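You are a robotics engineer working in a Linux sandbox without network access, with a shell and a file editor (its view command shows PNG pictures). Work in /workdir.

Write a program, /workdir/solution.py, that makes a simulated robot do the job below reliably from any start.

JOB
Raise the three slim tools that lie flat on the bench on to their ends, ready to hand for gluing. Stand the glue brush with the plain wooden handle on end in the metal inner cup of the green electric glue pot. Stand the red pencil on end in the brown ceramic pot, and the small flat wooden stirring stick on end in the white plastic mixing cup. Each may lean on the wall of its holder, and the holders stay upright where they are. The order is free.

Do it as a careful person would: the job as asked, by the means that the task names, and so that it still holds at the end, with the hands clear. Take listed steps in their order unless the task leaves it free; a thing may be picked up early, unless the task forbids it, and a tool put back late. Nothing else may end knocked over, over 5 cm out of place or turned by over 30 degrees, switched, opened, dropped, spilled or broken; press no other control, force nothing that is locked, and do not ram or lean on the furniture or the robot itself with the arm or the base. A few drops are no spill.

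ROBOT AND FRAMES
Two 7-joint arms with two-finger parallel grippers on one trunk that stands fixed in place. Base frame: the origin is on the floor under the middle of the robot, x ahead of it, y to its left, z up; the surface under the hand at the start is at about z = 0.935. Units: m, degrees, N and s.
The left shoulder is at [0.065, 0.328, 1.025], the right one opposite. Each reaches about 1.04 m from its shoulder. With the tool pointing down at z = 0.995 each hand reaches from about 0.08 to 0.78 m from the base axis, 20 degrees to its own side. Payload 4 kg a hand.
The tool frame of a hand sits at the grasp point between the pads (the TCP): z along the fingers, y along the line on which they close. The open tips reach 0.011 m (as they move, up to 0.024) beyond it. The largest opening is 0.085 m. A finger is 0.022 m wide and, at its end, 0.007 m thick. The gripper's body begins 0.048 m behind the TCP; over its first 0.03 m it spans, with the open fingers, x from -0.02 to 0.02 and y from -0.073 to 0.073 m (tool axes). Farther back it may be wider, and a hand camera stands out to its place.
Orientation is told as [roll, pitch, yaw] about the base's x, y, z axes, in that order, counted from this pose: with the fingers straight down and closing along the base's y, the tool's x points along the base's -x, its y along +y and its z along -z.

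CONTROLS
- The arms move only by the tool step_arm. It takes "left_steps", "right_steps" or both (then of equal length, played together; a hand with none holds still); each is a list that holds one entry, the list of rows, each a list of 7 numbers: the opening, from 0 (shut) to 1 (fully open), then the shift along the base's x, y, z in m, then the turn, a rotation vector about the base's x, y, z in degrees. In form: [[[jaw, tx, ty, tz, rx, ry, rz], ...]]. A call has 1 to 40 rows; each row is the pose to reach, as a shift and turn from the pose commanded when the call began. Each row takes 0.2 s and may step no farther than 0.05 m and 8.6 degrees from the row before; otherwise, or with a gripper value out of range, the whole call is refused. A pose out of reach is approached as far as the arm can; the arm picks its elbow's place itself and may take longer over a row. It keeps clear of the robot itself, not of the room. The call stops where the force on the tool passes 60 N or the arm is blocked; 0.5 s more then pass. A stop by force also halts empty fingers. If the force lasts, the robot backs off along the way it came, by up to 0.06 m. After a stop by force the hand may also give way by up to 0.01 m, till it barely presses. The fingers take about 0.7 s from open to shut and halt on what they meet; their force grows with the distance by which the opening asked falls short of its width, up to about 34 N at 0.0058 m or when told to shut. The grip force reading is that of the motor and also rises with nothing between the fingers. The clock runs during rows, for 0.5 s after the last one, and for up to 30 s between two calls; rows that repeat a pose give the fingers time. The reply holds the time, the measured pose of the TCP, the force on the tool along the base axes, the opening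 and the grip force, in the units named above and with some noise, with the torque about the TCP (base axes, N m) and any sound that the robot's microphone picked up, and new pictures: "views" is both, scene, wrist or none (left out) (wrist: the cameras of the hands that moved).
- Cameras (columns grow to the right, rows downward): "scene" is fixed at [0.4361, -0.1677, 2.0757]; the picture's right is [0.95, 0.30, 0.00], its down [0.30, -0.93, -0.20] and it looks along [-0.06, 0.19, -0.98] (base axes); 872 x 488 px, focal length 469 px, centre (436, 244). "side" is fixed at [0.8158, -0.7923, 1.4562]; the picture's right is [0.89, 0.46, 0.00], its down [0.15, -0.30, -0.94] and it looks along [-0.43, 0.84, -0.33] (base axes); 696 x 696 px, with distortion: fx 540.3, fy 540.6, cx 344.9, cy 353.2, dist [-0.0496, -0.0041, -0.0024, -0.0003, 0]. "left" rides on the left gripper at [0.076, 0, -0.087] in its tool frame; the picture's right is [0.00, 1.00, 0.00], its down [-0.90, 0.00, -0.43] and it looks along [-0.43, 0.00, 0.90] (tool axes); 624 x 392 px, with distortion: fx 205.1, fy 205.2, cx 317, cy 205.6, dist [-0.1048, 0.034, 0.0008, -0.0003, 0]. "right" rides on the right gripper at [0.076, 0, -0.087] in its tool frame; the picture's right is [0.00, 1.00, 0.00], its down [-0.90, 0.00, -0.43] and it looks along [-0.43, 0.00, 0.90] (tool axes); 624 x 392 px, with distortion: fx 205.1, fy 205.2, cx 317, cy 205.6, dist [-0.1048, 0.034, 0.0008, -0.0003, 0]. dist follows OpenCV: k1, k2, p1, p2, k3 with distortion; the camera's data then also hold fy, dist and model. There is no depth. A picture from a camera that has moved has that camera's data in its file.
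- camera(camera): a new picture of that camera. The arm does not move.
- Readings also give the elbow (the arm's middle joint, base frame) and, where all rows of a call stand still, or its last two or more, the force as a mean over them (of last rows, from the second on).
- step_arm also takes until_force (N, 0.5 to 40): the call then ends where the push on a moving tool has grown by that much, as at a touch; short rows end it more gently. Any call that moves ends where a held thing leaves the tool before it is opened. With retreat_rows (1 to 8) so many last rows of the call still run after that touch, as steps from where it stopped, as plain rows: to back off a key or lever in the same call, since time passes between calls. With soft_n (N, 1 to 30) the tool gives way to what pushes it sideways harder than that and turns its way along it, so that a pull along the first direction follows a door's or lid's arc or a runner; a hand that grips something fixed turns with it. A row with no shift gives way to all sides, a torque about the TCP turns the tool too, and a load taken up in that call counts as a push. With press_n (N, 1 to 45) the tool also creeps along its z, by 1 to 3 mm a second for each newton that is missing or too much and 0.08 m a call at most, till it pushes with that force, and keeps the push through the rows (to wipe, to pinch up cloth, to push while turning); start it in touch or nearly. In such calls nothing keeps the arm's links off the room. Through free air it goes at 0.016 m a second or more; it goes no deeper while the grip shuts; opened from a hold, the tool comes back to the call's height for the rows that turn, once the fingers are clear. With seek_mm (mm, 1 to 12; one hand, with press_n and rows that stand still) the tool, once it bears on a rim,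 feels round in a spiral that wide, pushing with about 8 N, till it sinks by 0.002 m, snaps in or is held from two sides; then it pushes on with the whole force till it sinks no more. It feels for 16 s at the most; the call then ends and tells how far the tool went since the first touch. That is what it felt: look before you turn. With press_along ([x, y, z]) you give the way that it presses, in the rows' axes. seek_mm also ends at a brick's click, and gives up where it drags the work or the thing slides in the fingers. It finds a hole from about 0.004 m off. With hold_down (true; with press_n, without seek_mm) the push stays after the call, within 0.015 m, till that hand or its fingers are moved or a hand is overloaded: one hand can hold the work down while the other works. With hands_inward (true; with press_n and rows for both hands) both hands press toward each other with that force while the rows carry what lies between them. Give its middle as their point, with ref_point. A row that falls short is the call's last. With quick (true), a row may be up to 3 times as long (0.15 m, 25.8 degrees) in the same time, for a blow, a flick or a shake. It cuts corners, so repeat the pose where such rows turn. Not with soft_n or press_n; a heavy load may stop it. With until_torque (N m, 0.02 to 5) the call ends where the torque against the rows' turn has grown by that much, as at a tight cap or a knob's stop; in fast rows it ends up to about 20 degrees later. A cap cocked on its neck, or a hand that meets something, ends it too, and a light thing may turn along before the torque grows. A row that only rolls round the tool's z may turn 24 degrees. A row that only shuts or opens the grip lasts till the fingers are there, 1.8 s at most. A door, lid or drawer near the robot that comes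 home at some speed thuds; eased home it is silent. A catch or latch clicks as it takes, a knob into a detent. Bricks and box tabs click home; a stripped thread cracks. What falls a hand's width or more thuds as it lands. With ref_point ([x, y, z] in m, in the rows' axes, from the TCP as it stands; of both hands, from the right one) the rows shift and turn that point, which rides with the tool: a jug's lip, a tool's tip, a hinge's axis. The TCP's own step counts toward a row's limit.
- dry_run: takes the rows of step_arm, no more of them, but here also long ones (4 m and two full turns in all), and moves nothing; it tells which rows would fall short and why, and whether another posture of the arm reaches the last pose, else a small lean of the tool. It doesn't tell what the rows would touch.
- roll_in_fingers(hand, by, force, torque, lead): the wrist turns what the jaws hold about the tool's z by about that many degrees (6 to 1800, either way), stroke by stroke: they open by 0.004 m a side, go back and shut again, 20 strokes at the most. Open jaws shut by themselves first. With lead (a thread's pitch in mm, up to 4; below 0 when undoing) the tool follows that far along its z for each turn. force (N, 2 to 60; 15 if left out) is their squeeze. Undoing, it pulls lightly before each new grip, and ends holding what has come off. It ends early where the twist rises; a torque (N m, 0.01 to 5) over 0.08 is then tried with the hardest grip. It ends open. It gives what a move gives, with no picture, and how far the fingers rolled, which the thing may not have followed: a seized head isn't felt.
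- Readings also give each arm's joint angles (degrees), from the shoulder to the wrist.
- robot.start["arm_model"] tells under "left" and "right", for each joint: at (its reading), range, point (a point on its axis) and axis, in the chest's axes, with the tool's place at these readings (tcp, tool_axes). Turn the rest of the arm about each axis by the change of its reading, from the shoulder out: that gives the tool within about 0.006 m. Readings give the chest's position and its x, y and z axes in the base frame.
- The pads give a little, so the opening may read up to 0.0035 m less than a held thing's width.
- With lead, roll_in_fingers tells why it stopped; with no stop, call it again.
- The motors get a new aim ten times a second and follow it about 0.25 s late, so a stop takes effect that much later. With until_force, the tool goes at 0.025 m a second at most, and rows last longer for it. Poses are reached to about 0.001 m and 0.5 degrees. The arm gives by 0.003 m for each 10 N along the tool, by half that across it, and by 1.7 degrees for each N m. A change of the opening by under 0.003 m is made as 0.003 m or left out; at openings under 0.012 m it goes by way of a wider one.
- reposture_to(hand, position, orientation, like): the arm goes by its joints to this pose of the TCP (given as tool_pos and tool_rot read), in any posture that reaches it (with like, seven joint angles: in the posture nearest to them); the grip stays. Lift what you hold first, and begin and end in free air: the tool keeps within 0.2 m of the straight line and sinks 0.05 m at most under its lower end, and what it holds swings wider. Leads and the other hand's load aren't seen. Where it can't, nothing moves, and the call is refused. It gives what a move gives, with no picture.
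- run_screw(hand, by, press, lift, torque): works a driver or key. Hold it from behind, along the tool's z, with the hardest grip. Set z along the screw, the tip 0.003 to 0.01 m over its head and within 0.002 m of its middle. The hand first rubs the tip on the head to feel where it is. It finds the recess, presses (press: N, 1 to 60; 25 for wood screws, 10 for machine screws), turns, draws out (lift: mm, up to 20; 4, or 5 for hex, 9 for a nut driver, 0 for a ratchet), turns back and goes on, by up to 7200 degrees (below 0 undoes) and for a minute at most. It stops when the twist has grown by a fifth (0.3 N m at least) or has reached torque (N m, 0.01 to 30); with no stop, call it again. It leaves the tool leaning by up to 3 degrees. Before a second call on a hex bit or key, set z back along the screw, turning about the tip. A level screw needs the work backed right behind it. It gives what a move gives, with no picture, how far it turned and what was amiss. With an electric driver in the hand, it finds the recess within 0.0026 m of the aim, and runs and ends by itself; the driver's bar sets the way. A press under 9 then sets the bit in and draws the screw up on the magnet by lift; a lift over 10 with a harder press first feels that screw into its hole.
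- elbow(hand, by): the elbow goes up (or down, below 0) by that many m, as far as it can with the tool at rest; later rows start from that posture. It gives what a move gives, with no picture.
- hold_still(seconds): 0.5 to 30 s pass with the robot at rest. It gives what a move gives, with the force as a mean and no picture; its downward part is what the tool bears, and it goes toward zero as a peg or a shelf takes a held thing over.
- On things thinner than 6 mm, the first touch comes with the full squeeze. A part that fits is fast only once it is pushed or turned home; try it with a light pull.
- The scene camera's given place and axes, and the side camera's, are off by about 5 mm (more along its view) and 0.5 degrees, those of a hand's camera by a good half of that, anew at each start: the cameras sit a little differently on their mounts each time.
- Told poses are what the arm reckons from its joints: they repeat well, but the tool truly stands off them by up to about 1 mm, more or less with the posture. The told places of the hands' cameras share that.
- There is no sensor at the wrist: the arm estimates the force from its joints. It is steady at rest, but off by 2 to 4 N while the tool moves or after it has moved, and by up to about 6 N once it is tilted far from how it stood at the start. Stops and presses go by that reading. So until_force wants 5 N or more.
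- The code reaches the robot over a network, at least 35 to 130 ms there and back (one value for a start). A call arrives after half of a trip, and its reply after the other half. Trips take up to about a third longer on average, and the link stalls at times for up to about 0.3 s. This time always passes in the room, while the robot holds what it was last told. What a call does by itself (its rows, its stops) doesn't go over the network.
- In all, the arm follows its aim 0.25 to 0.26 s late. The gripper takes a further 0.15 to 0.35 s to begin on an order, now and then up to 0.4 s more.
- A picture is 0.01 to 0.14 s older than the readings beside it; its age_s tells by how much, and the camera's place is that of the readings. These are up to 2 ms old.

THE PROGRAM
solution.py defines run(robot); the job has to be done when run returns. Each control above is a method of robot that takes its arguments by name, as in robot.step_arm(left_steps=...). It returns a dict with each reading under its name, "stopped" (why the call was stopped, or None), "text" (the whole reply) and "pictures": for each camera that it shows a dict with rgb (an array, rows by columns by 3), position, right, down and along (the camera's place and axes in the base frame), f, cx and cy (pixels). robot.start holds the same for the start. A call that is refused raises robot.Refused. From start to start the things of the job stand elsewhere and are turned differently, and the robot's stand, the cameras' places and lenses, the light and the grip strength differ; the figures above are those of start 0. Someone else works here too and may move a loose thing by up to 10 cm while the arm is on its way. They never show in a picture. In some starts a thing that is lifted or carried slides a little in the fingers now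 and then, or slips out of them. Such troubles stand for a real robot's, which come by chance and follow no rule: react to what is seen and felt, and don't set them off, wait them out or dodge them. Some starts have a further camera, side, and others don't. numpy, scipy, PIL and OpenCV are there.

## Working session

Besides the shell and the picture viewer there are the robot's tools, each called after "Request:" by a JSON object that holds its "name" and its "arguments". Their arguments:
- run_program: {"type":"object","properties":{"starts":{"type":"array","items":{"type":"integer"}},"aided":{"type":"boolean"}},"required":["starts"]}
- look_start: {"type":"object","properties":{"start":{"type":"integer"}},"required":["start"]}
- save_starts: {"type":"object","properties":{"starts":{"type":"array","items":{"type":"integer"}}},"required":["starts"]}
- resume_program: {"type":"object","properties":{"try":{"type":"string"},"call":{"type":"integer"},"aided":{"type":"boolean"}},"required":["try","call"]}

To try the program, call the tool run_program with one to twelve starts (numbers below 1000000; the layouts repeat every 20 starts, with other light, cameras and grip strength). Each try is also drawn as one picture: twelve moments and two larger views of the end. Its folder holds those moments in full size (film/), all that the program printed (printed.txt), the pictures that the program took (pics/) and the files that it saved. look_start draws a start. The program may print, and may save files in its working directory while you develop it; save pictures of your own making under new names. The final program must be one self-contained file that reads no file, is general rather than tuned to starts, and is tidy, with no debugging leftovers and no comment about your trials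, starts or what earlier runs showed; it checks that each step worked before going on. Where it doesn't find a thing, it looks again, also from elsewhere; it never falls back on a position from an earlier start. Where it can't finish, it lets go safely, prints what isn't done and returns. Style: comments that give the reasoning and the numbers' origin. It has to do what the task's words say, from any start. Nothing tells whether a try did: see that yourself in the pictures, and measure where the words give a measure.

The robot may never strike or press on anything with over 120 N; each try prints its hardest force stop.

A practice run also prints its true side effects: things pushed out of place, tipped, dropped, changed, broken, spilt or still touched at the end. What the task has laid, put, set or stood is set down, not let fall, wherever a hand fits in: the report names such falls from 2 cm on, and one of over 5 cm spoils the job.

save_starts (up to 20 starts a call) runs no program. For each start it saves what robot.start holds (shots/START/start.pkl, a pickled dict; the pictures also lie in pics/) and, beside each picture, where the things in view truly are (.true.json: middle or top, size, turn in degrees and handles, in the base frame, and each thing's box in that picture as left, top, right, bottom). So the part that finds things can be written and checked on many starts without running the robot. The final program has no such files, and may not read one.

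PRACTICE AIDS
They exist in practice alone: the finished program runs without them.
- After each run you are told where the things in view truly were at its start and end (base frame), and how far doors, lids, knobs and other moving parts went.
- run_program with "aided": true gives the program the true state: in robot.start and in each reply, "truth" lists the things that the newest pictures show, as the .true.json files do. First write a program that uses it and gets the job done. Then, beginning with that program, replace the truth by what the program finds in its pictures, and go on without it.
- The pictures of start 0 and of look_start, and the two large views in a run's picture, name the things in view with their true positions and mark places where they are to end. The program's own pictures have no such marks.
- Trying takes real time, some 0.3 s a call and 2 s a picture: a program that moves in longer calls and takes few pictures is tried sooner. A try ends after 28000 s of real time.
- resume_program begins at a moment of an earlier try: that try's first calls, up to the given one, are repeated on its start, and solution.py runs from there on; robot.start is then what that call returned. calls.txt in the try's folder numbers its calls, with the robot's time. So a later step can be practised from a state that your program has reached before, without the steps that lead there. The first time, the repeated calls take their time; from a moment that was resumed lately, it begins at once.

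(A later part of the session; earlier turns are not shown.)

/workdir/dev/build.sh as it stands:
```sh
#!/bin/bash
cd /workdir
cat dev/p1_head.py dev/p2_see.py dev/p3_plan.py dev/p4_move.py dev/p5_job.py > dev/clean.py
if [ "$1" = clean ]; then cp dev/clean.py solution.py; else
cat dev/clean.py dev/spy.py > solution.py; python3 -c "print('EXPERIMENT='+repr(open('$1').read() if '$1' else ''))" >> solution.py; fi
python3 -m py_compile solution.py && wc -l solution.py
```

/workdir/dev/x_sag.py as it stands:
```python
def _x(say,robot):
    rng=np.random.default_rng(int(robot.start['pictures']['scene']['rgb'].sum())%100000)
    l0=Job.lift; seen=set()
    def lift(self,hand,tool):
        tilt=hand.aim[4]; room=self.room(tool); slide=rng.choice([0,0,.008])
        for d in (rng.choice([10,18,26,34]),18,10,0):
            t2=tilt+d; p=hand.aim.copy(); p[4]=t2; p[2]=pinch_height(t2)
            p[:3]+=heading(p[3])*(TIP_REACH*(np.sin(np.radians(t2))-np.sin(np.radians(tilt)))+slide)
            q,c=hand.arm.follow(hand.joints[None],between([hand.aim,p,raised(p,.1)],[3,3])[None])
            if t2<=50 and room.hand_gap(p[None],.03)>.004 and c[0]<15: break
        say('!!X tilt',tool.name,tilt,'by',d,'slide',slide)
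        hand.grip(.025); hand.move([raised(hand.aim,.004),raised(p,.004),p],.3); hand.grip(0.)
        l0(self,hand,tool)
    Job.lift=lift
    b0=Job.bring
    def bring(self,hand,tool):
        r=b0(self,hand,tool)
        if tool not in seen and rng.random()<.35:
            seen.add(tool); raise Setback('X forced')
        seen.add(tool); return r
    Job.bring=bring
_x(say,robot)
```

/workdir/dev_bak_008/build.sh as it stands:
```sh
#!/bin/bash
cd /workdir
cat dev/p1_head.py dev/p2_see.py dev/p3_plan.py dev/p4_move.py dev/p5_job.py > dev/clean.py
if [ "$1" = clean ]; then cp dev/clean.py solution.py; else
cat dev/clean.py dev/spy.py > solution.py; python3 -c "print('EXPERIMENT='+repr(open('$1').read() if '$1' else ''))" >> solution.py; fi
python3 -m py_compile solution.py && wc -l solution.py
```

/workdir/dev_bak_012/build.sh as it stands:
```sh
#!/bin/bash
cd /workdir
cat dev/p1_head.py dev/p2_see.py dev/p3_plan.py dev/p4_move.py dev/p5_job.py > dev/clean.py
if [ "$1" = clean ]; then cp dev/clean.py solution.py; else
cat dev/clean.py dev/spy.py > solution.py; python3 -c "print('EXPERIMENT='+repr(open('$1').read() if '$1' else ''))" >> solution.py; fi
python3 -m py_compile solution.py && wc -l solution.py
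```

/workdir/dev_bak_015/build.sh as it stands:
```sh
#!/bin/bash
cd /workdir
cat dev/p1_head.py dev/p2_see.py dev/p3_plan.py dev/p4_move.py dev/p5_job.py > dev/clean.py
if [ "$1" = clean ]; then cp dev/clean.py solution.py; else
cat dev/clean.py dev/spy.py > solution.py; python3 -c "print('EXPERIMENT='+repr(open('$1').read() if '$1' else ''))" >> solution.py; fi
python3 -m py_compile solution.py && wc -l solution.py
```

```bash
cd /workdir; cat dev/p5_job.py
```

```text
# ---------------------------------------------------------------------------------------------
# The job
# ---------------------------------------------------------------------------------------------
HOLDERS = (POT, CUP, JAR)
# The least score of a match that is believed; other things on the bench stay below it.
SURE = {POT: 0.44, CUP: 0.55, JAR: 0.72, BRUSH: 0.72, STICK: 0.65, PENCIL: 0.62}
SURE_STANDING = {BRUSH: 0.65, STICK: 0.82, PENCIL: 0.55}    # the stick is most like its background
# Where to look for a thing that isn't found: all over the part of the bench that the hands reach.
FRONT = [(0.36, y) for y in (0.2, -0.05, -0.3)] + [(0.27, y) for y in (-0.45, -0.15, 0.1, 0.4)]
BACK = [(0.62, y) for y in (0.15, 0.4, -0.1, -0.35)]
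ROUGH = 0.01                    # a place with a larger error wants a closer look
CLOSE_BY = 0.13                 # so far from its holder, the scene camera may see a standing tool
TRIES = 8                       # for each tool


def rod_at(tool, place):
    axis = heading(place[2])
    return Rod(np.array([*place[:2], BENCH + tool.thick / 2]) - axis * tool.length / 2, axis)


class Job:
    def __init__(self, robot):
        self.robot = robot
        self.hands = [Hand(robot, name) for name in SIDES]
        self.places = {}        # [x, y] of the holders, [x, y, angle] of the tools that lie
        self.errors = {}        # how far off each of these may be
        self.lifted = set()     # tools that may be in their holders
        self.standing = set()   # tools that were seen to be
        self.tried = []         # (tool, hand, *pinch) of the plans that were set out on

    def room(self, without=None):
        room = Room(self.places.get(POT))
        for thing, place in self.places.items():
            if isinstance(thing, Holder):
                room.posts.append([*place, thing.radius, thing.rim])
            elif thing is not without:
                points = along_rod(rod_at(thing, place), thing.length, 12)
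                room.balls += [[*point, thing.width / 2] for point in points]
        for tool in self.lifted - {without}:
            # However it has settled, it leans out over the rim by no more than this.
            if tool.holder in self.places:
                room.posts.append([*self.places[tool.holder], tool.holder.radius + 0.03,
                                   tool.holder.floor + tool.length])
        return room

    # ----- finding things -----

    def possible(self, thing):
        """Tells for places whether the thing can be there: that rules out its look-alikes."""
        back = self.room().clutter if POT in self.places else 0.6

        def test(places):
            x = places[..., 0]
            if thing is POT:
                return x > 0.4
            ok = (x > 0.14) & (x < back + 0.01 * (thing is not STICK) - 0.005)
            if thing is STICK and BRUSH in self.places:     # its handle is of the same wood
                brush = rod_at(BRUSH, self.places[BRUSH])
                off = places - brush.foot[:2]
                along = np.clip(off @ brush.axis[:2], 0, BRUSH.length)
                ok &= np.linalg.norm(off - along[..., None] * brush.axis[:2], axis=-1) > 0.013
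            if thing in self.standing:      # seen from above, it passes for one that lies close by
                ok &= np.linalg.norm(places - self.places[thing.holder], axis=-1) > CLOSE_BY
            return ok
        return test

    def find(self, view, thing, near, reach):
        """Notes where the view shows the thing, unless a better view has shown it there too.
        It is searched for in a square about near, which may also be a list of spots."""
        score, place = max((match(view, thing, spot, reach, self.possible(thing))
                            for spot in np.reshape(near, (-1, 2))), key=lambda found: found[0])
        error = view.error(np.array([*place[:2], thing.rim if thing in HOLDERS else BENCH]))
        old, old_error = self.places.get(thing), self.errors.get(thing)
        expected = old is not None and np.linalg.norm(place[:2] - old[:2]) < error + old_error
        # That the best match comes just where the thing was last is evidence in itself.
        if score < SURE[thing] * (1 if not expected else 0.55 if thing in HOLDERS else 0.8):
            return False
        if old is not None and thing in (STICK, PENCIL):
            place[2] = old[2] + wrap(2 * (place[2] - old[2])) / 2   # keep calling the same end foot
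        if expected and error > max(old_error, ROUGH):
            return True
        if expected and thing in HOLDERS and old_error < ROUGH:
            place = (place + old) / 2       # cameras in other poses err in other directions
        self.places[thing], self.errors[thing] = place, error
        return True

    def loose(self):
        return HOLDERS + tuple(tool for tool in TOOLS if tool not in self.standing)

    def scene(self):
        return View(self.robot.camera(camera="scene")["pictures"]["scene"])

    def overview(self, things):
        view = self.scene()
        return [thing for thing in things if self.find(
            view, thing, [(0.7 if thing is POT else 0.35, y) for y in (0.3, -0.3)], 0.3)]

    def scan(self, view, spot):
        """Brings the things about the spot up to date, and returns those that the view shows."""
        found = []
        for thing in self.loose():
            # A thing may have been moved by up to 0.1 from where it was known to be.
            near, reach = (self.places[thing][:2], 0.13) if thing in self.places else (spot, 0.2)
            if np.linalg.norm(np.subtract(near, spot[:2])) < 0.25 and self.find(view, thing, near, reach):
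                found.append(thing)
        return found

    def make_way(self, hand=None):
        for other in self.hands:
            if other is not hand:
                other.park(self.room())

    def look_at(self, spot, height, slant=0.0, hand=None, unlike=()):
        """The view of a hand's camera on the spot. As far as room allows, its line of sight is by
        slant off the vertical, and 45 degrees off the lines in unlike."""
        target = np.array([*spot[:2], height])
        for hand in [hand] if hand else self.hands[::1 if spot[1] > -0.05 else -1]:
            self.make_way(hand)
            yaw, pitch = (g.ravel() for g in np.meshgrid(hand.turns(), (0.0, -20.0, -40.0, -60.0)))
            goals = viewing_pose(target, yaw, pitch, 0.27)
            extra = np.abs(pitch + slant) / 7
            for line in unlike:
                extra += 50 * np.maximum(0, axes_of(goals)[..., 2] @ line - np.cos(np.radians(45)))
            hand.jaw = FULL
            if hand.travel(self.room(), goals, extra):
                break
        return hand.look()

    def locate(self, thing):
        """Has a hand's camera look where the thing is thought to be, and then everywhere."""
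        spots = BACK + FRONT if thing is POT else FRONT
        if thing in self.places:
            spots = [self.places[thing][:2]] + spots
        for spot in spots:
            if thing in self.scan(self.look_at(spot, POT.rim if thing is POT else CUP.rim), spot):
                return True
            self.places.pop(thing, None)
        return False

    def survey(self):
        """Finds the tools roughly and the holders exactly: one is the goal, the others in the way."""
        self.make_way()
        self.overview(self.loose())
        for holder in HOLDERS:
            if holder not in self.places or self.errors[holder] > ROUGH:
                self.locate(holder)

    def stands(self, tool, hand=None):
        """Whether two pictures from different sides show the tool in its holder in the same way.
        A hand that has just let go of it is well placed for the first."""
        rim, earlier = np.array([*self.places[tool.holder], tool.holder.rim]), []
        for count in range(5):
            view = (hand.look() if hand and not count else
                    self.look_at(rim, rim[2], 60.0, hand, [line for line, _ in earlier]))
            line, score = unit(rim - view.position), match_standing(view, tool, rim[:2])
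            if any(line @ other < np.cos(np.radians(20)) and np.minimum(score, old).max() > SURE_STANDING[tool]
                   for other, old in earlier):
                self.places.pop(tool, None)     # from above it may have passed for a lying one
                return True
            earlier.append((line, score))
        return False

    def lies(self, tool):
        """Whether a hand's camera bears out that the tool lies on the bench, clear of its holder."""
        if tool not in self.places:
            return False
        place = self.places[tool][:2]
        return (np.linalg.norm(place - self.places[tool.holder]) > CLOSE_BY
                and self.find(self.look_at(place, BENCH), tool, place, 0.04))

    # ----- fetching a tool -----

    def hover(self, tool):
        """Brings a hand over the tool by the best plan that it can carry through."""
        def cost(plan):         # what has been tried before makes way for something different
            traits = (plan.hand, *plan.pinch)
            return plan.cost + sum(a == b for other, *old in self.tried if other is tool
                                   for a, b in zip(traits, old))

        room, rod = self.room(tool), rod_at(tool, self.places[tool])
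        plans = sorted((plan for hand in self.hands
                        for plan in plan_pick(hand, room, tool, rod, self.places[tool.holder])), key=cost)
        refused = []
        for plan in plans:
            hand, posture = plan.hand, plan.posture
            if (hand, str(posture)) in refused:
                continue
            self.make_way(hand)
            if posture is not None:
                hand.park(room)
                refused += [(hand, str(None)), (hand, str(posture))]
                if not hand.reposture(posture):
                    continue
            self.tried.append((tool, hand, *plan.pinch))
            hand.jaw = FULL
            hand.go(approach(hand.aim, plan.pose)[1:])
            return hand, plan.pinch
        raise Setback("no hand can reach it")

    def fetch(self, tool):
        """Pinches the tool and lifts it. Returns the hand."""
        def aim():
            pose, held = pinch_pose(tool, rod_at(tool, self.places[tool]), pinch)
            way = between([raised(pose, HOVER), pose], [6])
            return with_yaw_near(pose, hand.aim), held, self.room(tool).hand_gap(way, PICK_OPENING)

        def look():
            if tool not in self.scan(hand.look(), self.places[tool][:2]) and not self.locate(tool):
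                raise Setback("it isn't found")

        for _ in range(5):
            hand, pinch = self.hover(tool)
            planned = aim()[2]
            look()
            pose, held, gap = aim()
            if (np.linalg.norm(pose[:3] + HOVER * UP - hand.aim[:3]) > 0.035
                    or abs(pose[3] - hand.aim[3]) > 10 or gap < min(planned - 0.002, 0.008)):
                self.tried.pop()
                continue        # things lie otherwise than the plan had them

            hand.jaw = PICK_OPENING
            hand.go([raised(pose, HOVER)])
            hand.go([raised(pose, 0.02)], 0.5, until_force=8)
            if self.still_there(hand, tool):
                pose, held, _ = aim()
                if self.pinch(hand, tool, pose, held):
                    self.lift(hand, tool)
                    return hand
            hand.go([raised(pose, HOVER)], 0.6)
            hand.grip(FULL)
            look()
        raise Setback("it can't be gripped")

    def still_there(self, hand, tool):
        """A last look from just above the tool, which may have been moved as the hand came down.
        It tells the line of the tool exactly, but not its ends: those are shaded or out of sight."""
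        view, before, possible = hand.look(), self.places[tool], self.possible(tool)
        angles = before[2] + np.arange(-5, 5.1, 0.5)
        score, place = match_rod(view, tool, before[:2], 0.008, angles, 0.0007, possible)
        # Moved along itself by 0.02, a tool would fit a tenth better there than here.
        if score < max(0.8 * SURE[tool], match(view, tool, before[:2], 0.06, possible)[0] - 0.07):
            return False
        axis = heading(place[2])[:2]
        place[:2] -= (place[:2] - before[:2]) @ axis * axis
        self.places[tool] = place
        return True

    def pinch(self, hand, tool, pose, held):
        """The last bit down and the grip. False where the fingers don't get the tool."""
        hand.move([raised(pose, 0.012), pose], 0.1, until_force=8)
        if hand.pose[2] > pose[2] + 0.003:      # a finger has come down on something
            return False
        hand.grip(0.0)
        if not (hand.holding() and hand.opening < tool.width + 0.004):
            hand.grip(PICK_OPENING)
            return False
        hand.take(tool, held)
        del self.places[tool]
        self.lifted.discard(tool)
        return True

    def lift(self, hand, tool):
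        """Raises the tool, slanting toward free bench where it lay near the edge or other things."""
        shifts = np.array(list(itertools.product(np.linspace(-0.06, 0.06, 5), repeat=2)))
        clear = raised(hand.aim, 0.012)
        tops = raised(hand.aim, HOVER) + np.pad(shifts, ((0, 0), (0, 4)))
        ways = between([np.tile(clear, (len(tops), 1)), tops], [6])
        hand.go([clear, tops[hand.best_way(self.room(tool), tool, ways, shifts)]], 0.4)
        if hand.has_sagged(tool, hand.look()):      # its foot hangs down among the holders
            hand.go([at_least(hand.aim, TRAVEL)], 0.6)

    # ----- standing it up -----

    def bring(self, hand, tool):
        """Carries the tool to where the hand's camera sees the holder, till that is where the plan
        has it. Returns the poses over the holder and standing in it."""
        holder = tool.holder
        for _ in range(4):
            centre = self.places[holder]
            (costs,), (ways,) = plan_carry(hand.arm, self.room(tool), tool, centre, hand.joints[None],
                                           hand.aim[None], Rod(*(v[None] for v in hand.held)), DETOURS)
            if costs.min() >= REJECT:
                break
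            via, viewing, over, stand = ways[costs.argmin()]
            hand.go([via, viewing])
            view = hand.look()
            sagged = hand.has_sagged(tool, view)
            if not self.find(view.hide(tool, placed(hand.pose, hand.held)), holder, centre, 0.13):
                self.overview([holder])
                continue
            shift = np.r_[self.places[holder] - centre, 0, 0, 0, 0]
            if np.linalg.norm(shift) < 0.015 and not sagged:
                return over + shift, stand + shift
        raise Setback(f"it can't be brought to the {holder.name}")

    def glimpse(self, holder):
        """The holder's place as the scene camera has it; nan where an arm hides it. That camera is
        off by up to 0.02, but by the same each time, so it tells well whether a thing has moved."""
        score, place = match(self.scene(), holder, self.places[holder], 0.13, self.possible(holder))
        return place if score > SURE[holder] else np.full(2, np.nan)

    def stand(self, hand, tool):
        """Lowers the tool into its holder and lets go."""
        def in_place():
            now = self.glimpse(holder)
            if np.linalg.norm(now - before) > 0.008 or np.linalg.norm(now - self.places[holder]) > 0.035:
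                self.places[holder], self.errors[holder] = now, 2 * ROUGH
                return False
            return True

        holder = tool.holder
        self.lifted.add(tool)
        for _ in range(3):
            over, stand = self.bring(hand, tool)
            before = self.glimpse(holder)
            hand.go([over])
            if hand.has_sagged(tool, hand.look()) or not in_place():
                continue
            hand.move([raised(over, -OVER_RIM / 2), stand], 0.12, until_force=7)
            if not hand.holding():
                raise Setback("it slipped out")
            # A tool that has slid in the fingers touches the floor early; one on the rim, 0.08 early.
            if in_place() and hand.pose[2] < stand[2] + 0.025:
                hand.grip(RELEASE_OPENING)
                hand.go([backed(hand.aim, DRAW_BACK)], 0.5)
                return
            hand.go([over], 0.5)
        raise Setback(f"it doesn't go into the {holder.name}")

    def attempt(self, tool):
        """One go at the tool, from wherever it is now. True if it then stands in its holder."""
        self.survey()
        if tool.holder not in self.places:
            raise Setback(f"the {tool.holder.name} isn't found")
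        if tool in self.lifted and not self.lies(tool) and self.stands(tool):
            return True
        if tool not in self.places and not self.locate(tool):
            raise Setback("it isn't found")
        hand = self.fetch(tool)
        self.stand(hand, tool)
        return self.stands(tool, hand)

    def run(self):
        for _ in range(TRIES):
            for tool in TOOLS:
                try:
                    if tool not in self.standing and self.attempt(tool):
                        self.standing.add(tool)
                except Setback as setback:
                    print(f"Setback with the {tool.name}: {setback}.")
                    for hand in self.hands:
                        hand.make_safe(self.room(tool), tool)
            with contextlib.suppress(Setback):      # a hand that can't park is high and clear
                self.make_way()
                # It has to hold at the end: a tool that turns out to lie on the bench is done again.
                self.standing -= {tool for tool in self.overview(self.standing) if self.lies(tool)}
                self.make_way()
            if len(self.standing) == len(TOOLS):
                break
        for tool in TOOLS:
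            if tool not in self.standing:
                print(f"Not done: the {tool.name} isn't seen standing in the {tool.holder.name}.")


def run(robot):
    Job(robot).run()
```

```bash
cd /workdir; cp -r dev dev_bak_016; bash dev/build.sh dev/x_sag.py
```

```text
1309 solution.py
```

Request:
{"name": "run_program", "arguments": {"starts": [36,32,38,40,42,43], "aided": true}}

```text
start 36: the program ran to its end; ended at 547 s after 282 calls; force stops 0; side effects: glue brush is still touched; picture: runs/017_start36/film.png
truly, at the start (base frame, m): glue brush middle [0.25, 0.233, 0.943], turned -90.0 degrees; glue pot liner middle [0.675, 0.15, 1.056], turned -90.0 degrees; stirring stick middle [0.239, -0.063, 0.938], turned -178.0 degrees; mixing cup middle [0.363, 0.014, 0.978], turned -58.0 degrees; pencil middle [0.26, -0.228, 0.939], turned 73.0 degrees; brush jar middle [0.382, -0.219, 0.977], turned -104.0 degrees; kitchen scale tare button middle [0.484, 0.425, 0.954], slid to -0.0 (shut 0.0, open 0.002); white keytop middle [0.55, -0.335, 0.956], turned -90.0 degrees; white keytop middle [0.55, -0.37, 0.956], turned -90.0 degrees; white keytop middle [0.55, -0.3, 0.956], turned -90.0 degrees; white keytop middle [0.55, -0.405, 0.956], turned -90.0 degrees; white keytop middle [0.55, -0.44, 0.956], turned -90.0 degrees; white keytop middle [0.55, -0.475, 0.956], turned -90.0 degrees; keytop rack middle [0.547, -0.44, 0.95], turned -90.0 degrees; white keytop middle [0.55, -0.51, 0.956], turned -90.0 degrees; kitchen scale middle [0.57, 0.48, 0.944], turned -90.0 degrees
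truly, at the end (base frame, m): glue brush middle [-0.007, 0.445, 0.748], turned 80.0 degrees; glue pot liner middle [0.675, 0.15, 1.056], turned -90.0 degrees; stirring stick middle [0.365, 0.045, 1.018], turned 84.0 degrees; mixing cup middle [0.363, 0.014, 0.978], turned -58.0 degrees; pencil middle [0.376, -0.241, 1.024], turned -135.0 degrees; brush jar middle [0.382, -0.219, 0.977], turned -104.0 degrees; kitchen scale tare button middle [0.484, 0.425, 0.954], slid to -0.0 (shut 0.0, open 0.002); white keytop middle [0.55, -0.475, 0.956], turned -90.0 degrees; white keytop middle [0.55, -0.44, 0.956], turned -90.0 degrees; white keytop middle [0.55, -0.51, 0.956], turned -90.0 degrees; white keytop middle [0.55, -0.405, 0.956], turned -90.0 degrees; white keytop middle [0.55, -0.545, 0.956], turned -90.0 degrees; white keytop middle [0.55, -0.37, 0.956], turned -90.0 degrees; white keytop middle [0.55, -0.58, 0.956], turned -90.0 degrees; white keytop middle [0.55, -0.335, 0.956], turned -90.0 degrees; keytop rack middle [0.547, -0.44, 0.95], turned -90.0 degrees
truly, parts that move: kitchen scale tare button slides from 0 (shut) to 2 (open) mm: -0 at the start, -0 to -0 on the way, -0 at the end; dial turns from 0 (shut) to 355 (open) degrees: 0 at the start, 0 to 0 on the way, 0 at the end; glue pot switch turns from -14 (shut) to 14 (open) degrees: -14 at the start, -14 to -14 on the way, -14 at the end; jacket thermometer needle turns from 0 (shut) to 270 (open) degrees: 0 at the start, 0 to 0 on the way, 0 at the end

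start 32: the program ran to its end; ended at 272 s after 136 calls; force stops 0; side effects: none; picture: runs/017_start32/film.png
truly, at the start (base frame, m): glue brush middle [0.35, 0.233, 0.943], turned -90.0 degrees; glue pot liner middle [0.775, 0.15, 1.056], turned -90.0 degrees; stirring stick middle [0.341, -0.009, 0.938], turned -43.0 degrees; mixing cup middle [0.4, 0.127, 0.978], turned -137.0 degrees; pencil middle [0.392, -0.404, 0.939], turned 24.0 degrees; brush jar middle [0.501, -0.313, 0.977], turned 153.0 degrees; kitchen scale tare button middle [0.584, 0.425, 0.954], slid to -0.0 (shut 0.0, open 0.002); white keytop middle [0.65, -0.335, 0.956], turned -90.0 degrees; white keytop middle [0.65, -0.37, 0.956], turned -90.0 degrees; white keytop middle [0.65, -0.3, 0.956], turned -90.0 degrees; white keytop middle [0.65, -0.405, 0.956], turned -90.0 degrees; white keytop middle [0.65, -0.44, 0.956], turned -90.0 degrees; white keytop middle [0.65, -0.475, 0.956], turned -90.0 degrees; keytop rack middle [0.647, -0.44, 0.95], turned -90.0 degrees; white keytop middle [0.65, -0.51, 0.956], turned -90.0 degrees; white keytop middle [0.65, -0.545, 0.956], turned -90.0 degrees
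truly, at the end (base frame, m): glue brush middle [0.741, 0.178, 1.088], turned 43.0 degrees; glue pot liner middle [0.772, 0.15, 1.056], turned -94.0 degrees; stirring stick middle [0.406, 0.107, 1.006], turned 107.0 degrees; mixing cup middle [0.4, 0.128, 0.978], turned -137.0 degrees; pencil middle [0.483, -0.3, 1.023], turned -43.0 degrees; brush jar middle [0.501, -0.313, 0.977], turned 153.0 degrees; kitchen scale tare button middle [0.584, 0.425, 0.954], slid to -0.0 (shut 0.0, open 0.002); polishing rag middle [0.412, 0.745, 0.938], its own corners [[0.301, 0.832, 0.938], [0.328, 0.635, 0.941], [0.523, 0.661, 0.939], [0.499, 0.855, 0.938]], 100% lying open; white keytop middle [0.65, -0.475, 0.956], turned -90.0 degrees; white keytop middle [0.65, -0.44, 0.956], turned -90.0 degrees; white keytop middle [0.65, -0.51, 0.956], turned -90.0 degrees; white keytop middle [0.65, -0.405, 0.956], turned -90.0 degrees; white keytop middle [0.65, -0.545, 0.956], turned -90.0 degrees; white keytop middle [0.65, -0.37, 0.956], turned -90.0 degrees; white keytop middle [0.65, -0.58, 0.956], turned -90.0 degrees; white keytop middle [0.65, -0.335, 0.956], turned -90.0 degrees
truly, parts that move: kitchen scale tare button slides from 0 (shut) to 2 (open) mm: -0 at the start, -0 to -0 on the way, -0 at the end; glue pot switch turns from -14 (shut) to 14 (open) degrees: -14 at the start, -14 to -14 on the way, -14 at the end; dial turns from 0 (shut) to 355 (open) degrees: 0 at the start, 0 to 0 on the way, 0 at the end; jacket thermometer needle turns from 0 (shut) to 270 (open) degrees: 0 at the start, 0 to 0 on the way, 0 at the end; liner thermometer needle turns from 0 (shut) to 270 (open) degrees: 0 at the start, 0 to 0 on the way, 0 at the end

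start 38: the program ran to its end; ended at 313 s after 147 calls; force stops 0; side effects: none; picture: runs/017_start38/film.png
truly, at the start (base frame, m): glue brush middle [0.35, 0.183, 0.943], turned -90.0 degrees; glue pot liner middle [0.775, 0.1, 1.056], turned -90.0 degrees; stirring stick middle [0.333, 0.085, 0.938], turned -148.0 degrees; mixing cup middle [0.483, -0.051, 0.978], turned 179.0 degrees; pencil middle [0.403, -0.159, 0.939], turned -162.0 degrees; brush jar middle [0.463, -0.306, 0.977], turned -88.0 degrees; kitchen scale tare button middle [0.584, 0.375, 0.954], slid to -0.0 (shut 0.0, open 0.002); white keytop middle [0.65, -0.35, 0.956], turned -90.0 degrees; white keytop middle [0.65, -0.385, 0.956], turned -90.0 degrees; white keytop middle [0.65, -0.42, 0.956], turned -90.0 degrees; white keytop middle [0.65, -0.455, 0.956], turned -90.0 degrees; white keytop middle [0.65, -0.49, 0.956], turned -90.0 degrees; white keytop middle [0.65, -0.525, 0.956], turned -90.0 degrees; kitchen scale middle [0.67, 0.43, 0.944], turned -90.0 degrees; keytop rack middle [0.647, -0.49, 0.95], turned -90.0 degrees; key lead middle [0.682, -0.262, 0.944], turned -90.0 degrees
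truly, at the end (base frame, m): glue brush middle [0.736, 0.115, 1.087], turned 109.0 degrees; glue pot liner middle [0.775, 0.1, 1.056], turned -90.0 degrees; stirring stick middle [0.482, -0.019, 1.019], turned 90.0 degrees; mixing cup middle [0.483, -0.051, 0.978], turned 179.0 degrees; pencil middle [0.455, -0.323, 1.016], turned -124.0 degrees; brush jar middle [0.463, -0.306, 0.977], turned -88.0 degrees; polishing rag middle [0.412, 0.695, 0.938], its own corners [[0.301, 0.782, 0.938], [0.328, 0.585, 0.941], [0.523, 0.611, 0.939], [0.499, 0.805, 0.938]], 100% lying open; kitchen scale tare button middle [0.584, 0.375, 0.954], slid to -0.0 (shut 0.0, open 0.002); white keytop middle [0.65, -0.455, 0.956], turned -90.0 degrees; white keytop middle [0.65, -0.49, 0.956], turned -90.0 degrees; white keytop middle [0.65, -0.42, 0.956], turned -90.0 degrees; white keytop middle [0.65, -0.525, 0.956], turned -90.0 degrees; white keytop middle [0.65, -0.385, 0.956], turned -90.0 degrees; white keytop middle [0.65, -0.56, 0.956], turned -90.0 degrees; white keytop middle [0.65, -0.35, 0.956], turned -90.0 degrees; sanding block middle [0.6, 0.63, 0.95], turned -10.0 degrees
truly, parts that move: kitchen scale tare button slides from 0 (shut) to 2 (open) mm: -0 at the start, -0 to -0 on the way, -0 at the end; dial turns from 0 (shut) to 355 (open) degrees: 0 at the start, 0 to 0 on the way, 0 at the end; glue pot switch turns from -14 (shut) to 14 (open) degrees: -14 at the start, -14 to -14 on the way, -14 at the end; jacket thermometer needle turns from 0 (shut) to 270 (open) degrees: 0 at the start, 0 to 0 on the way, 0 at the end

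start 40: the program ran to its end; ended at 406 s after 189 calls; force stops 0; side effects: none; picture: runs/017_start40/film.png
truly, at the start (base frame, m): glue brush middle [0.35, 0.233, 0.943], turned -90.0 degrees; glue pot liner middle [0.775, 0.15, 1.056], turned -90.0 degrees; stirring stick middle [0.369, 0.15, 0.938], turned -177.0 degrees; mixing cup middle [0.439, 0.02, 0.978], turned -39.0 degrees; pencil middle [0.393, -0.207, 0.939], turned 33.0 degrees; brush jar middle [0.423, -0.325, 0.977], turned 175.0 degrees; kitchen scale tare button middle [0.584, 0.425, 0.954], slid to -0.0 (shut 0.0, open 0.002); white keytop middle [0.65, -0.335, 0.956], turned -90.0 degrees; white keytop middle [0.65, -0.37, 0.956], turned -90.0 degrees; white keytop middle [0.65, -0.3, 0.956], turned -90.0 degrees; white keytop middle [0.65, -0.405, 0.956], turned -90.0 degrees; white keytop middle [0.65, -0.44, 0.956], turned -90.0 degrees; white keytop middle [0.65, -0.475, 0.956], turned -90.0 degrees; keytop rack middle [0.647, -0.44, 0.95], turned -90.0 degrees; white keytop middle [0.65, -0.51, 0.956], turned -90.0 degrees; white keytop middle [0.65, -0.545, 0.956], turned -90.0 degrees
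truly, at the end (base frame, m): glue brush middle [0.736, 0.164, 1.088], turned 76.0 degrees; glue pot liner middle [0.775, 0.15, 1.056], turned -90.0 degrees; stirring stick middle [0.431, 0.051, 1.018], turned 103.0 degrees; mixing cup middle [0.439, 0.02, 0.978], turned -39.0 degrees; pencil middle [0.411, -0.34, 1.015], turned 71.0 degrees; brush jar middle [0.423, -0.325, 0.977], turned 175.0 degrees; kitchen scale tare button middle [0.584, 0.425, 0.954], slid to -0.0 (shut 0.0, open 0.002); polishing rag middle [0.412, 0.745, 0.938], its own corners [[0.301, 0.832, 0.938], [0.328, 0.635, 0.941], [0.523, 0.661, 0.939], [0.499, 0.855, 0.938]], 100% lying open; white keytop middle [0.65, -0.475, 0.956], turned -90.0 degrees; white keytop middle [0.65, -0.44, 0.956], turned -90.0 degrees; white keytop middle [0.65, -0.51, 0.956], turned -90.0 degrees; white keytop middle [0.65, -0.405, 0.956], turned -90.0 degrees; white keytop middle [0.65, -0.545, 0.956], turned -90.0 degrees; white keytop middle [0.65, -0.37, 0.956], turned -90.0 degrees; white keytop middle [0.65, -0.58, 0.956], turned -90.0 degrees; white keytop middle [0.65, -0.335, 0.956], turned -90.0 degrees
truly, parts that move: kitchen scale tare button slides from 0 (shut) to 2 (open) mm: -0 at the start, -0 to -0 on the way, -0 at the end; dial turns from 0 (shut) to 355 (open) degrees: 0 at the start, 0 to 0 on the way, 0 at the end; glue pot switch turns from -14 (shut) to 14 (open) degrees: -14 at the start, -14 to -14 on the way, -14 at the end; jacket thermometer needle turns from 0 (shut) to 270 (open) degrees: 0 at the start, 0 to 0 on the way, 0 at the end; liner thermometer needle turns from 0 (shut) to 270 (open) degrees: 0 at the start, 0 to 0 on the way, 0 at the end

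start 42: the program ran to its end; ended at 221 s after 103 calls; force stops 0; side effects: none; picture: runs/017_start42/film.png
truly, at the start (base frame, m): glue brush middle [0.25, 0.283, 0.943], turned -90.0 degrees; glue pot liner middle [0.675, 0.2, 1.056], turned -90.0 degrees; stirring stick middle [0.224, 0.119, 0.938], turned 107.0 degrees; mixing cup middle [0.353, 0.192, 0.978], turned 165.0 degrees; pencil middle [0.278, -0.037, 0.939], turned -1.0 degrees; brush jar middle [0.353, 0.04, 0.977], turned -96.0 degrees; white keytop middle [0.55, -0.355, 0.956], turned -90.0 degrees; white keytop middle [0.55, -0.32, 0.956], turned -90.0 degrees; white keytop middle [0.55, -0.285, 0.956], turned -90.0 degrees; white keytop middle [0.55, -0.39, 0.956], turned -90.0 degrees; white keytop middle [0.55, -0.25, 0.956], turned -90.0 degrees; white keytop middle [0.55, -0.425, 0.956], turned -90.0 degrees; kitchen scale tare button middle [0.484, 0.475, 0.954], slid to -0.0 (shut 0.0, open 0.002); keytop rack middle [0.547, -0.39, 0.95], turned -90.0 degrees; jacket thermometer needle middle [0.563, 0.23, 0.983], turned to 0.0 degrees (shut 0.0, open 270.0); white keytop middle [0.55, -0.46, 0.956], turned -90.0 degrees
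truly, at the end (base frame, m): glue brush middle [0.643, 0.173, 1.088], turned 139.0 degrees; glue pot liner middle [0.675, 0.2, 1.056], turned -90.0 degrees; stirring stick middle [0.352, 0.213, 1.007], turned -86.0 degrees; mixing cup middle [0.353, 0.192, 0.978], turned 165.0 degrees; pencil middle [0.355, 0.018, 1.024], turned 90.0 degrees; brush jar middle [0.353, 0.04, 0.977], turned -96.0 degrees; kitchen scale tare button middle [0.484, 0.475, 0.954], slid to -0.0 (shut 0.0, open 0.002); white keytop middle [0.55, -0.46, 0.956], turned -90.0 degrees; white keytop middle [0.55, -0.425, 0.956], turned -90.0 degrees; white keytop middle [0.55, -0.495, 0.956], turned -90.0 degrees; white keytop middle [0.55, -0.39, 0.956], turned -90.0 degrees; white keytop middle [0.55, -0.53, 0.956], turned -90.0 degrees; white keytop middle [0.55, -0.355, 0.956], turned -90.0 degrees; white keytop middle [0.55, -0.32, 0.956], turned -90.0 degrees; keytop rack middle [0.547, -0.39, 0.95], turned -90.0 degrees; white keytop middle [0.55, -0.285, 0.956], turned -90.0 degrees
truly, parts that move: kitchen scale tare button slides from 0 (shut) to 2 (open) mm: -0 at the start, -0 to -0 on the way, -0 at the end; jacket thermometer needle turns from 0 (shut) to 270 (open) degrees: 0 at the start, 0 to 0 on the way, 0 at the end; liner thermometer needle turns from 0 (shut) to 270 (open) degrees: 0 at the start, 0 to 0 on the way, 0 at the end; dial turns from 0 (shut) to 355 (open) degrees: 0 at the start, 0 to 0 on the way, 0 at the end; glue pot switch turns from -14 (shut) to 14 (open) degrees: -14 at the start, -14 to -14 on the way, -14 at the end; ink pad lid turns from 0 (shut) to 165 (open) degrees: -0 at the start, -0 to -0 on the way, -0 at the end

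start 43: the program ran to its end; ended at 289 s after 138 calls; force stops 0; side effects: none; picture: runs/017_start43/film.png
truly, at the start (base frame, m): glue brush middle [0.3, 0.233, 0.943], turned -90.0 degrees; glue pot liner middle [0.725, 0.15, 1.056], turned -90.0 degrees; stirring stick middle [0.286, 0.04, 0.938], turned -104.0 degrees; mixing cup middle [0.402, 0.127, 0.978], turned 82.0 degrees; pencil middle [0.412, -0.244, 0.939], turned 9.0 degrees; brush jar middle [0.336, -0.133, 0.977], turned -101.0 degrees; kitchen scale tare button middle [0.534, 0.425, 0.954], slid to -0.0 (shut 0.0, open 0.002); white keytop middle [0.6, -0.335, 0.956], turned -90.0 degrees; white keytop middle [0.6, -0.37, 0.956], turned -90.0 degrees; white keytop middle [0.6, -0.3, 0.956], turned -90.0 degrees; white keytop middle [0.6, -0.405, 0.956], turned -90.0 degrees; white keytop middle [0.6, -0.44, 0.956], turned -90.0 degrees; white keytop middle [0.6, -0.475, 0.956], turned -90.0 degrees; keytop rack middle [0.597, -0.44, 0.95], turned -90.0 degrees; white keytop middle [0.6, -0.51, 0.956], turned -90.0 degrees; white keytop middle [0.6, -0.545, 0.956], turned -90.0 degrees
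truly, at the end (base frame, m): glue brush middle [0.703, 0.157, 1.066], turned 72.0 degrees; glue pot liner middle [0.725, 0.15, 1.056], turned -90.0 degrees; stirring stick middle [0.376, 0.11, 1.019], turned -142.0 degrees; mixing cup middle [0.402, 0.127, 0.978], turned 81.0 degrees; pencil middle [0.334, -0.155, 1.024], turned 90.0 degrees; brush jar middle [0.336, -0.133, 0.977], turned -101.0 degrees; kitchen scale tare button middle [0.534, 0.425, 0.954], slid to -0.0 (shut 0.0, open 0.002); white keytop middle [0.6, -0.475, 0.956], turned -90.0 degrees; white keytop middle [0.6, -0.44, 0.956], turned -90.0 degrees; white keytop middle [0.6, -0.51, 0.956], turned -90.0 degrees; white keytop middle [0.6, -0.405, 0.956], turned -90.0 degrees; white keytop middle [0.6, -0.545, 0.956], turned -90.0 degrees; white keytop middle [0.6, -0.37, 0.956], turned -90.0 degrees; polishing rag middle [0.362, 0.745, 0.938], its own corners [[0.251, 0.832, 0.938], [0.278, 0.635, 0.941], [0.473, 0.661, 0.939], [0.449, 0.855, 0.938]], 100% lying open; white keytop middle [0.6, -0.58, 0.956], turned -90.0 degrees; white keytop middle [0.6, -0.335, 0.956], turned -90.0 degrees
truly, parts that move: kitchen scale tare button slides from 0 (shut) to 2 (open) mm: -0 at the start, -0 to -0 on the way, -0 at the end; glue pot switch turns from -14 (shut) to 14 (open) degrees: -14 at the start, -14 to -14 on the way, -14 at the end; dial turns from 0 (shut) to 355 (open) degrees: 0 at the start, 0 to 0 on the way, 0 at the end; jacket thermometer needle turns from 0 (shut) to 270 (open) degrees: 0 at the start, 0 to 0 on the way, 0 at the end
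```

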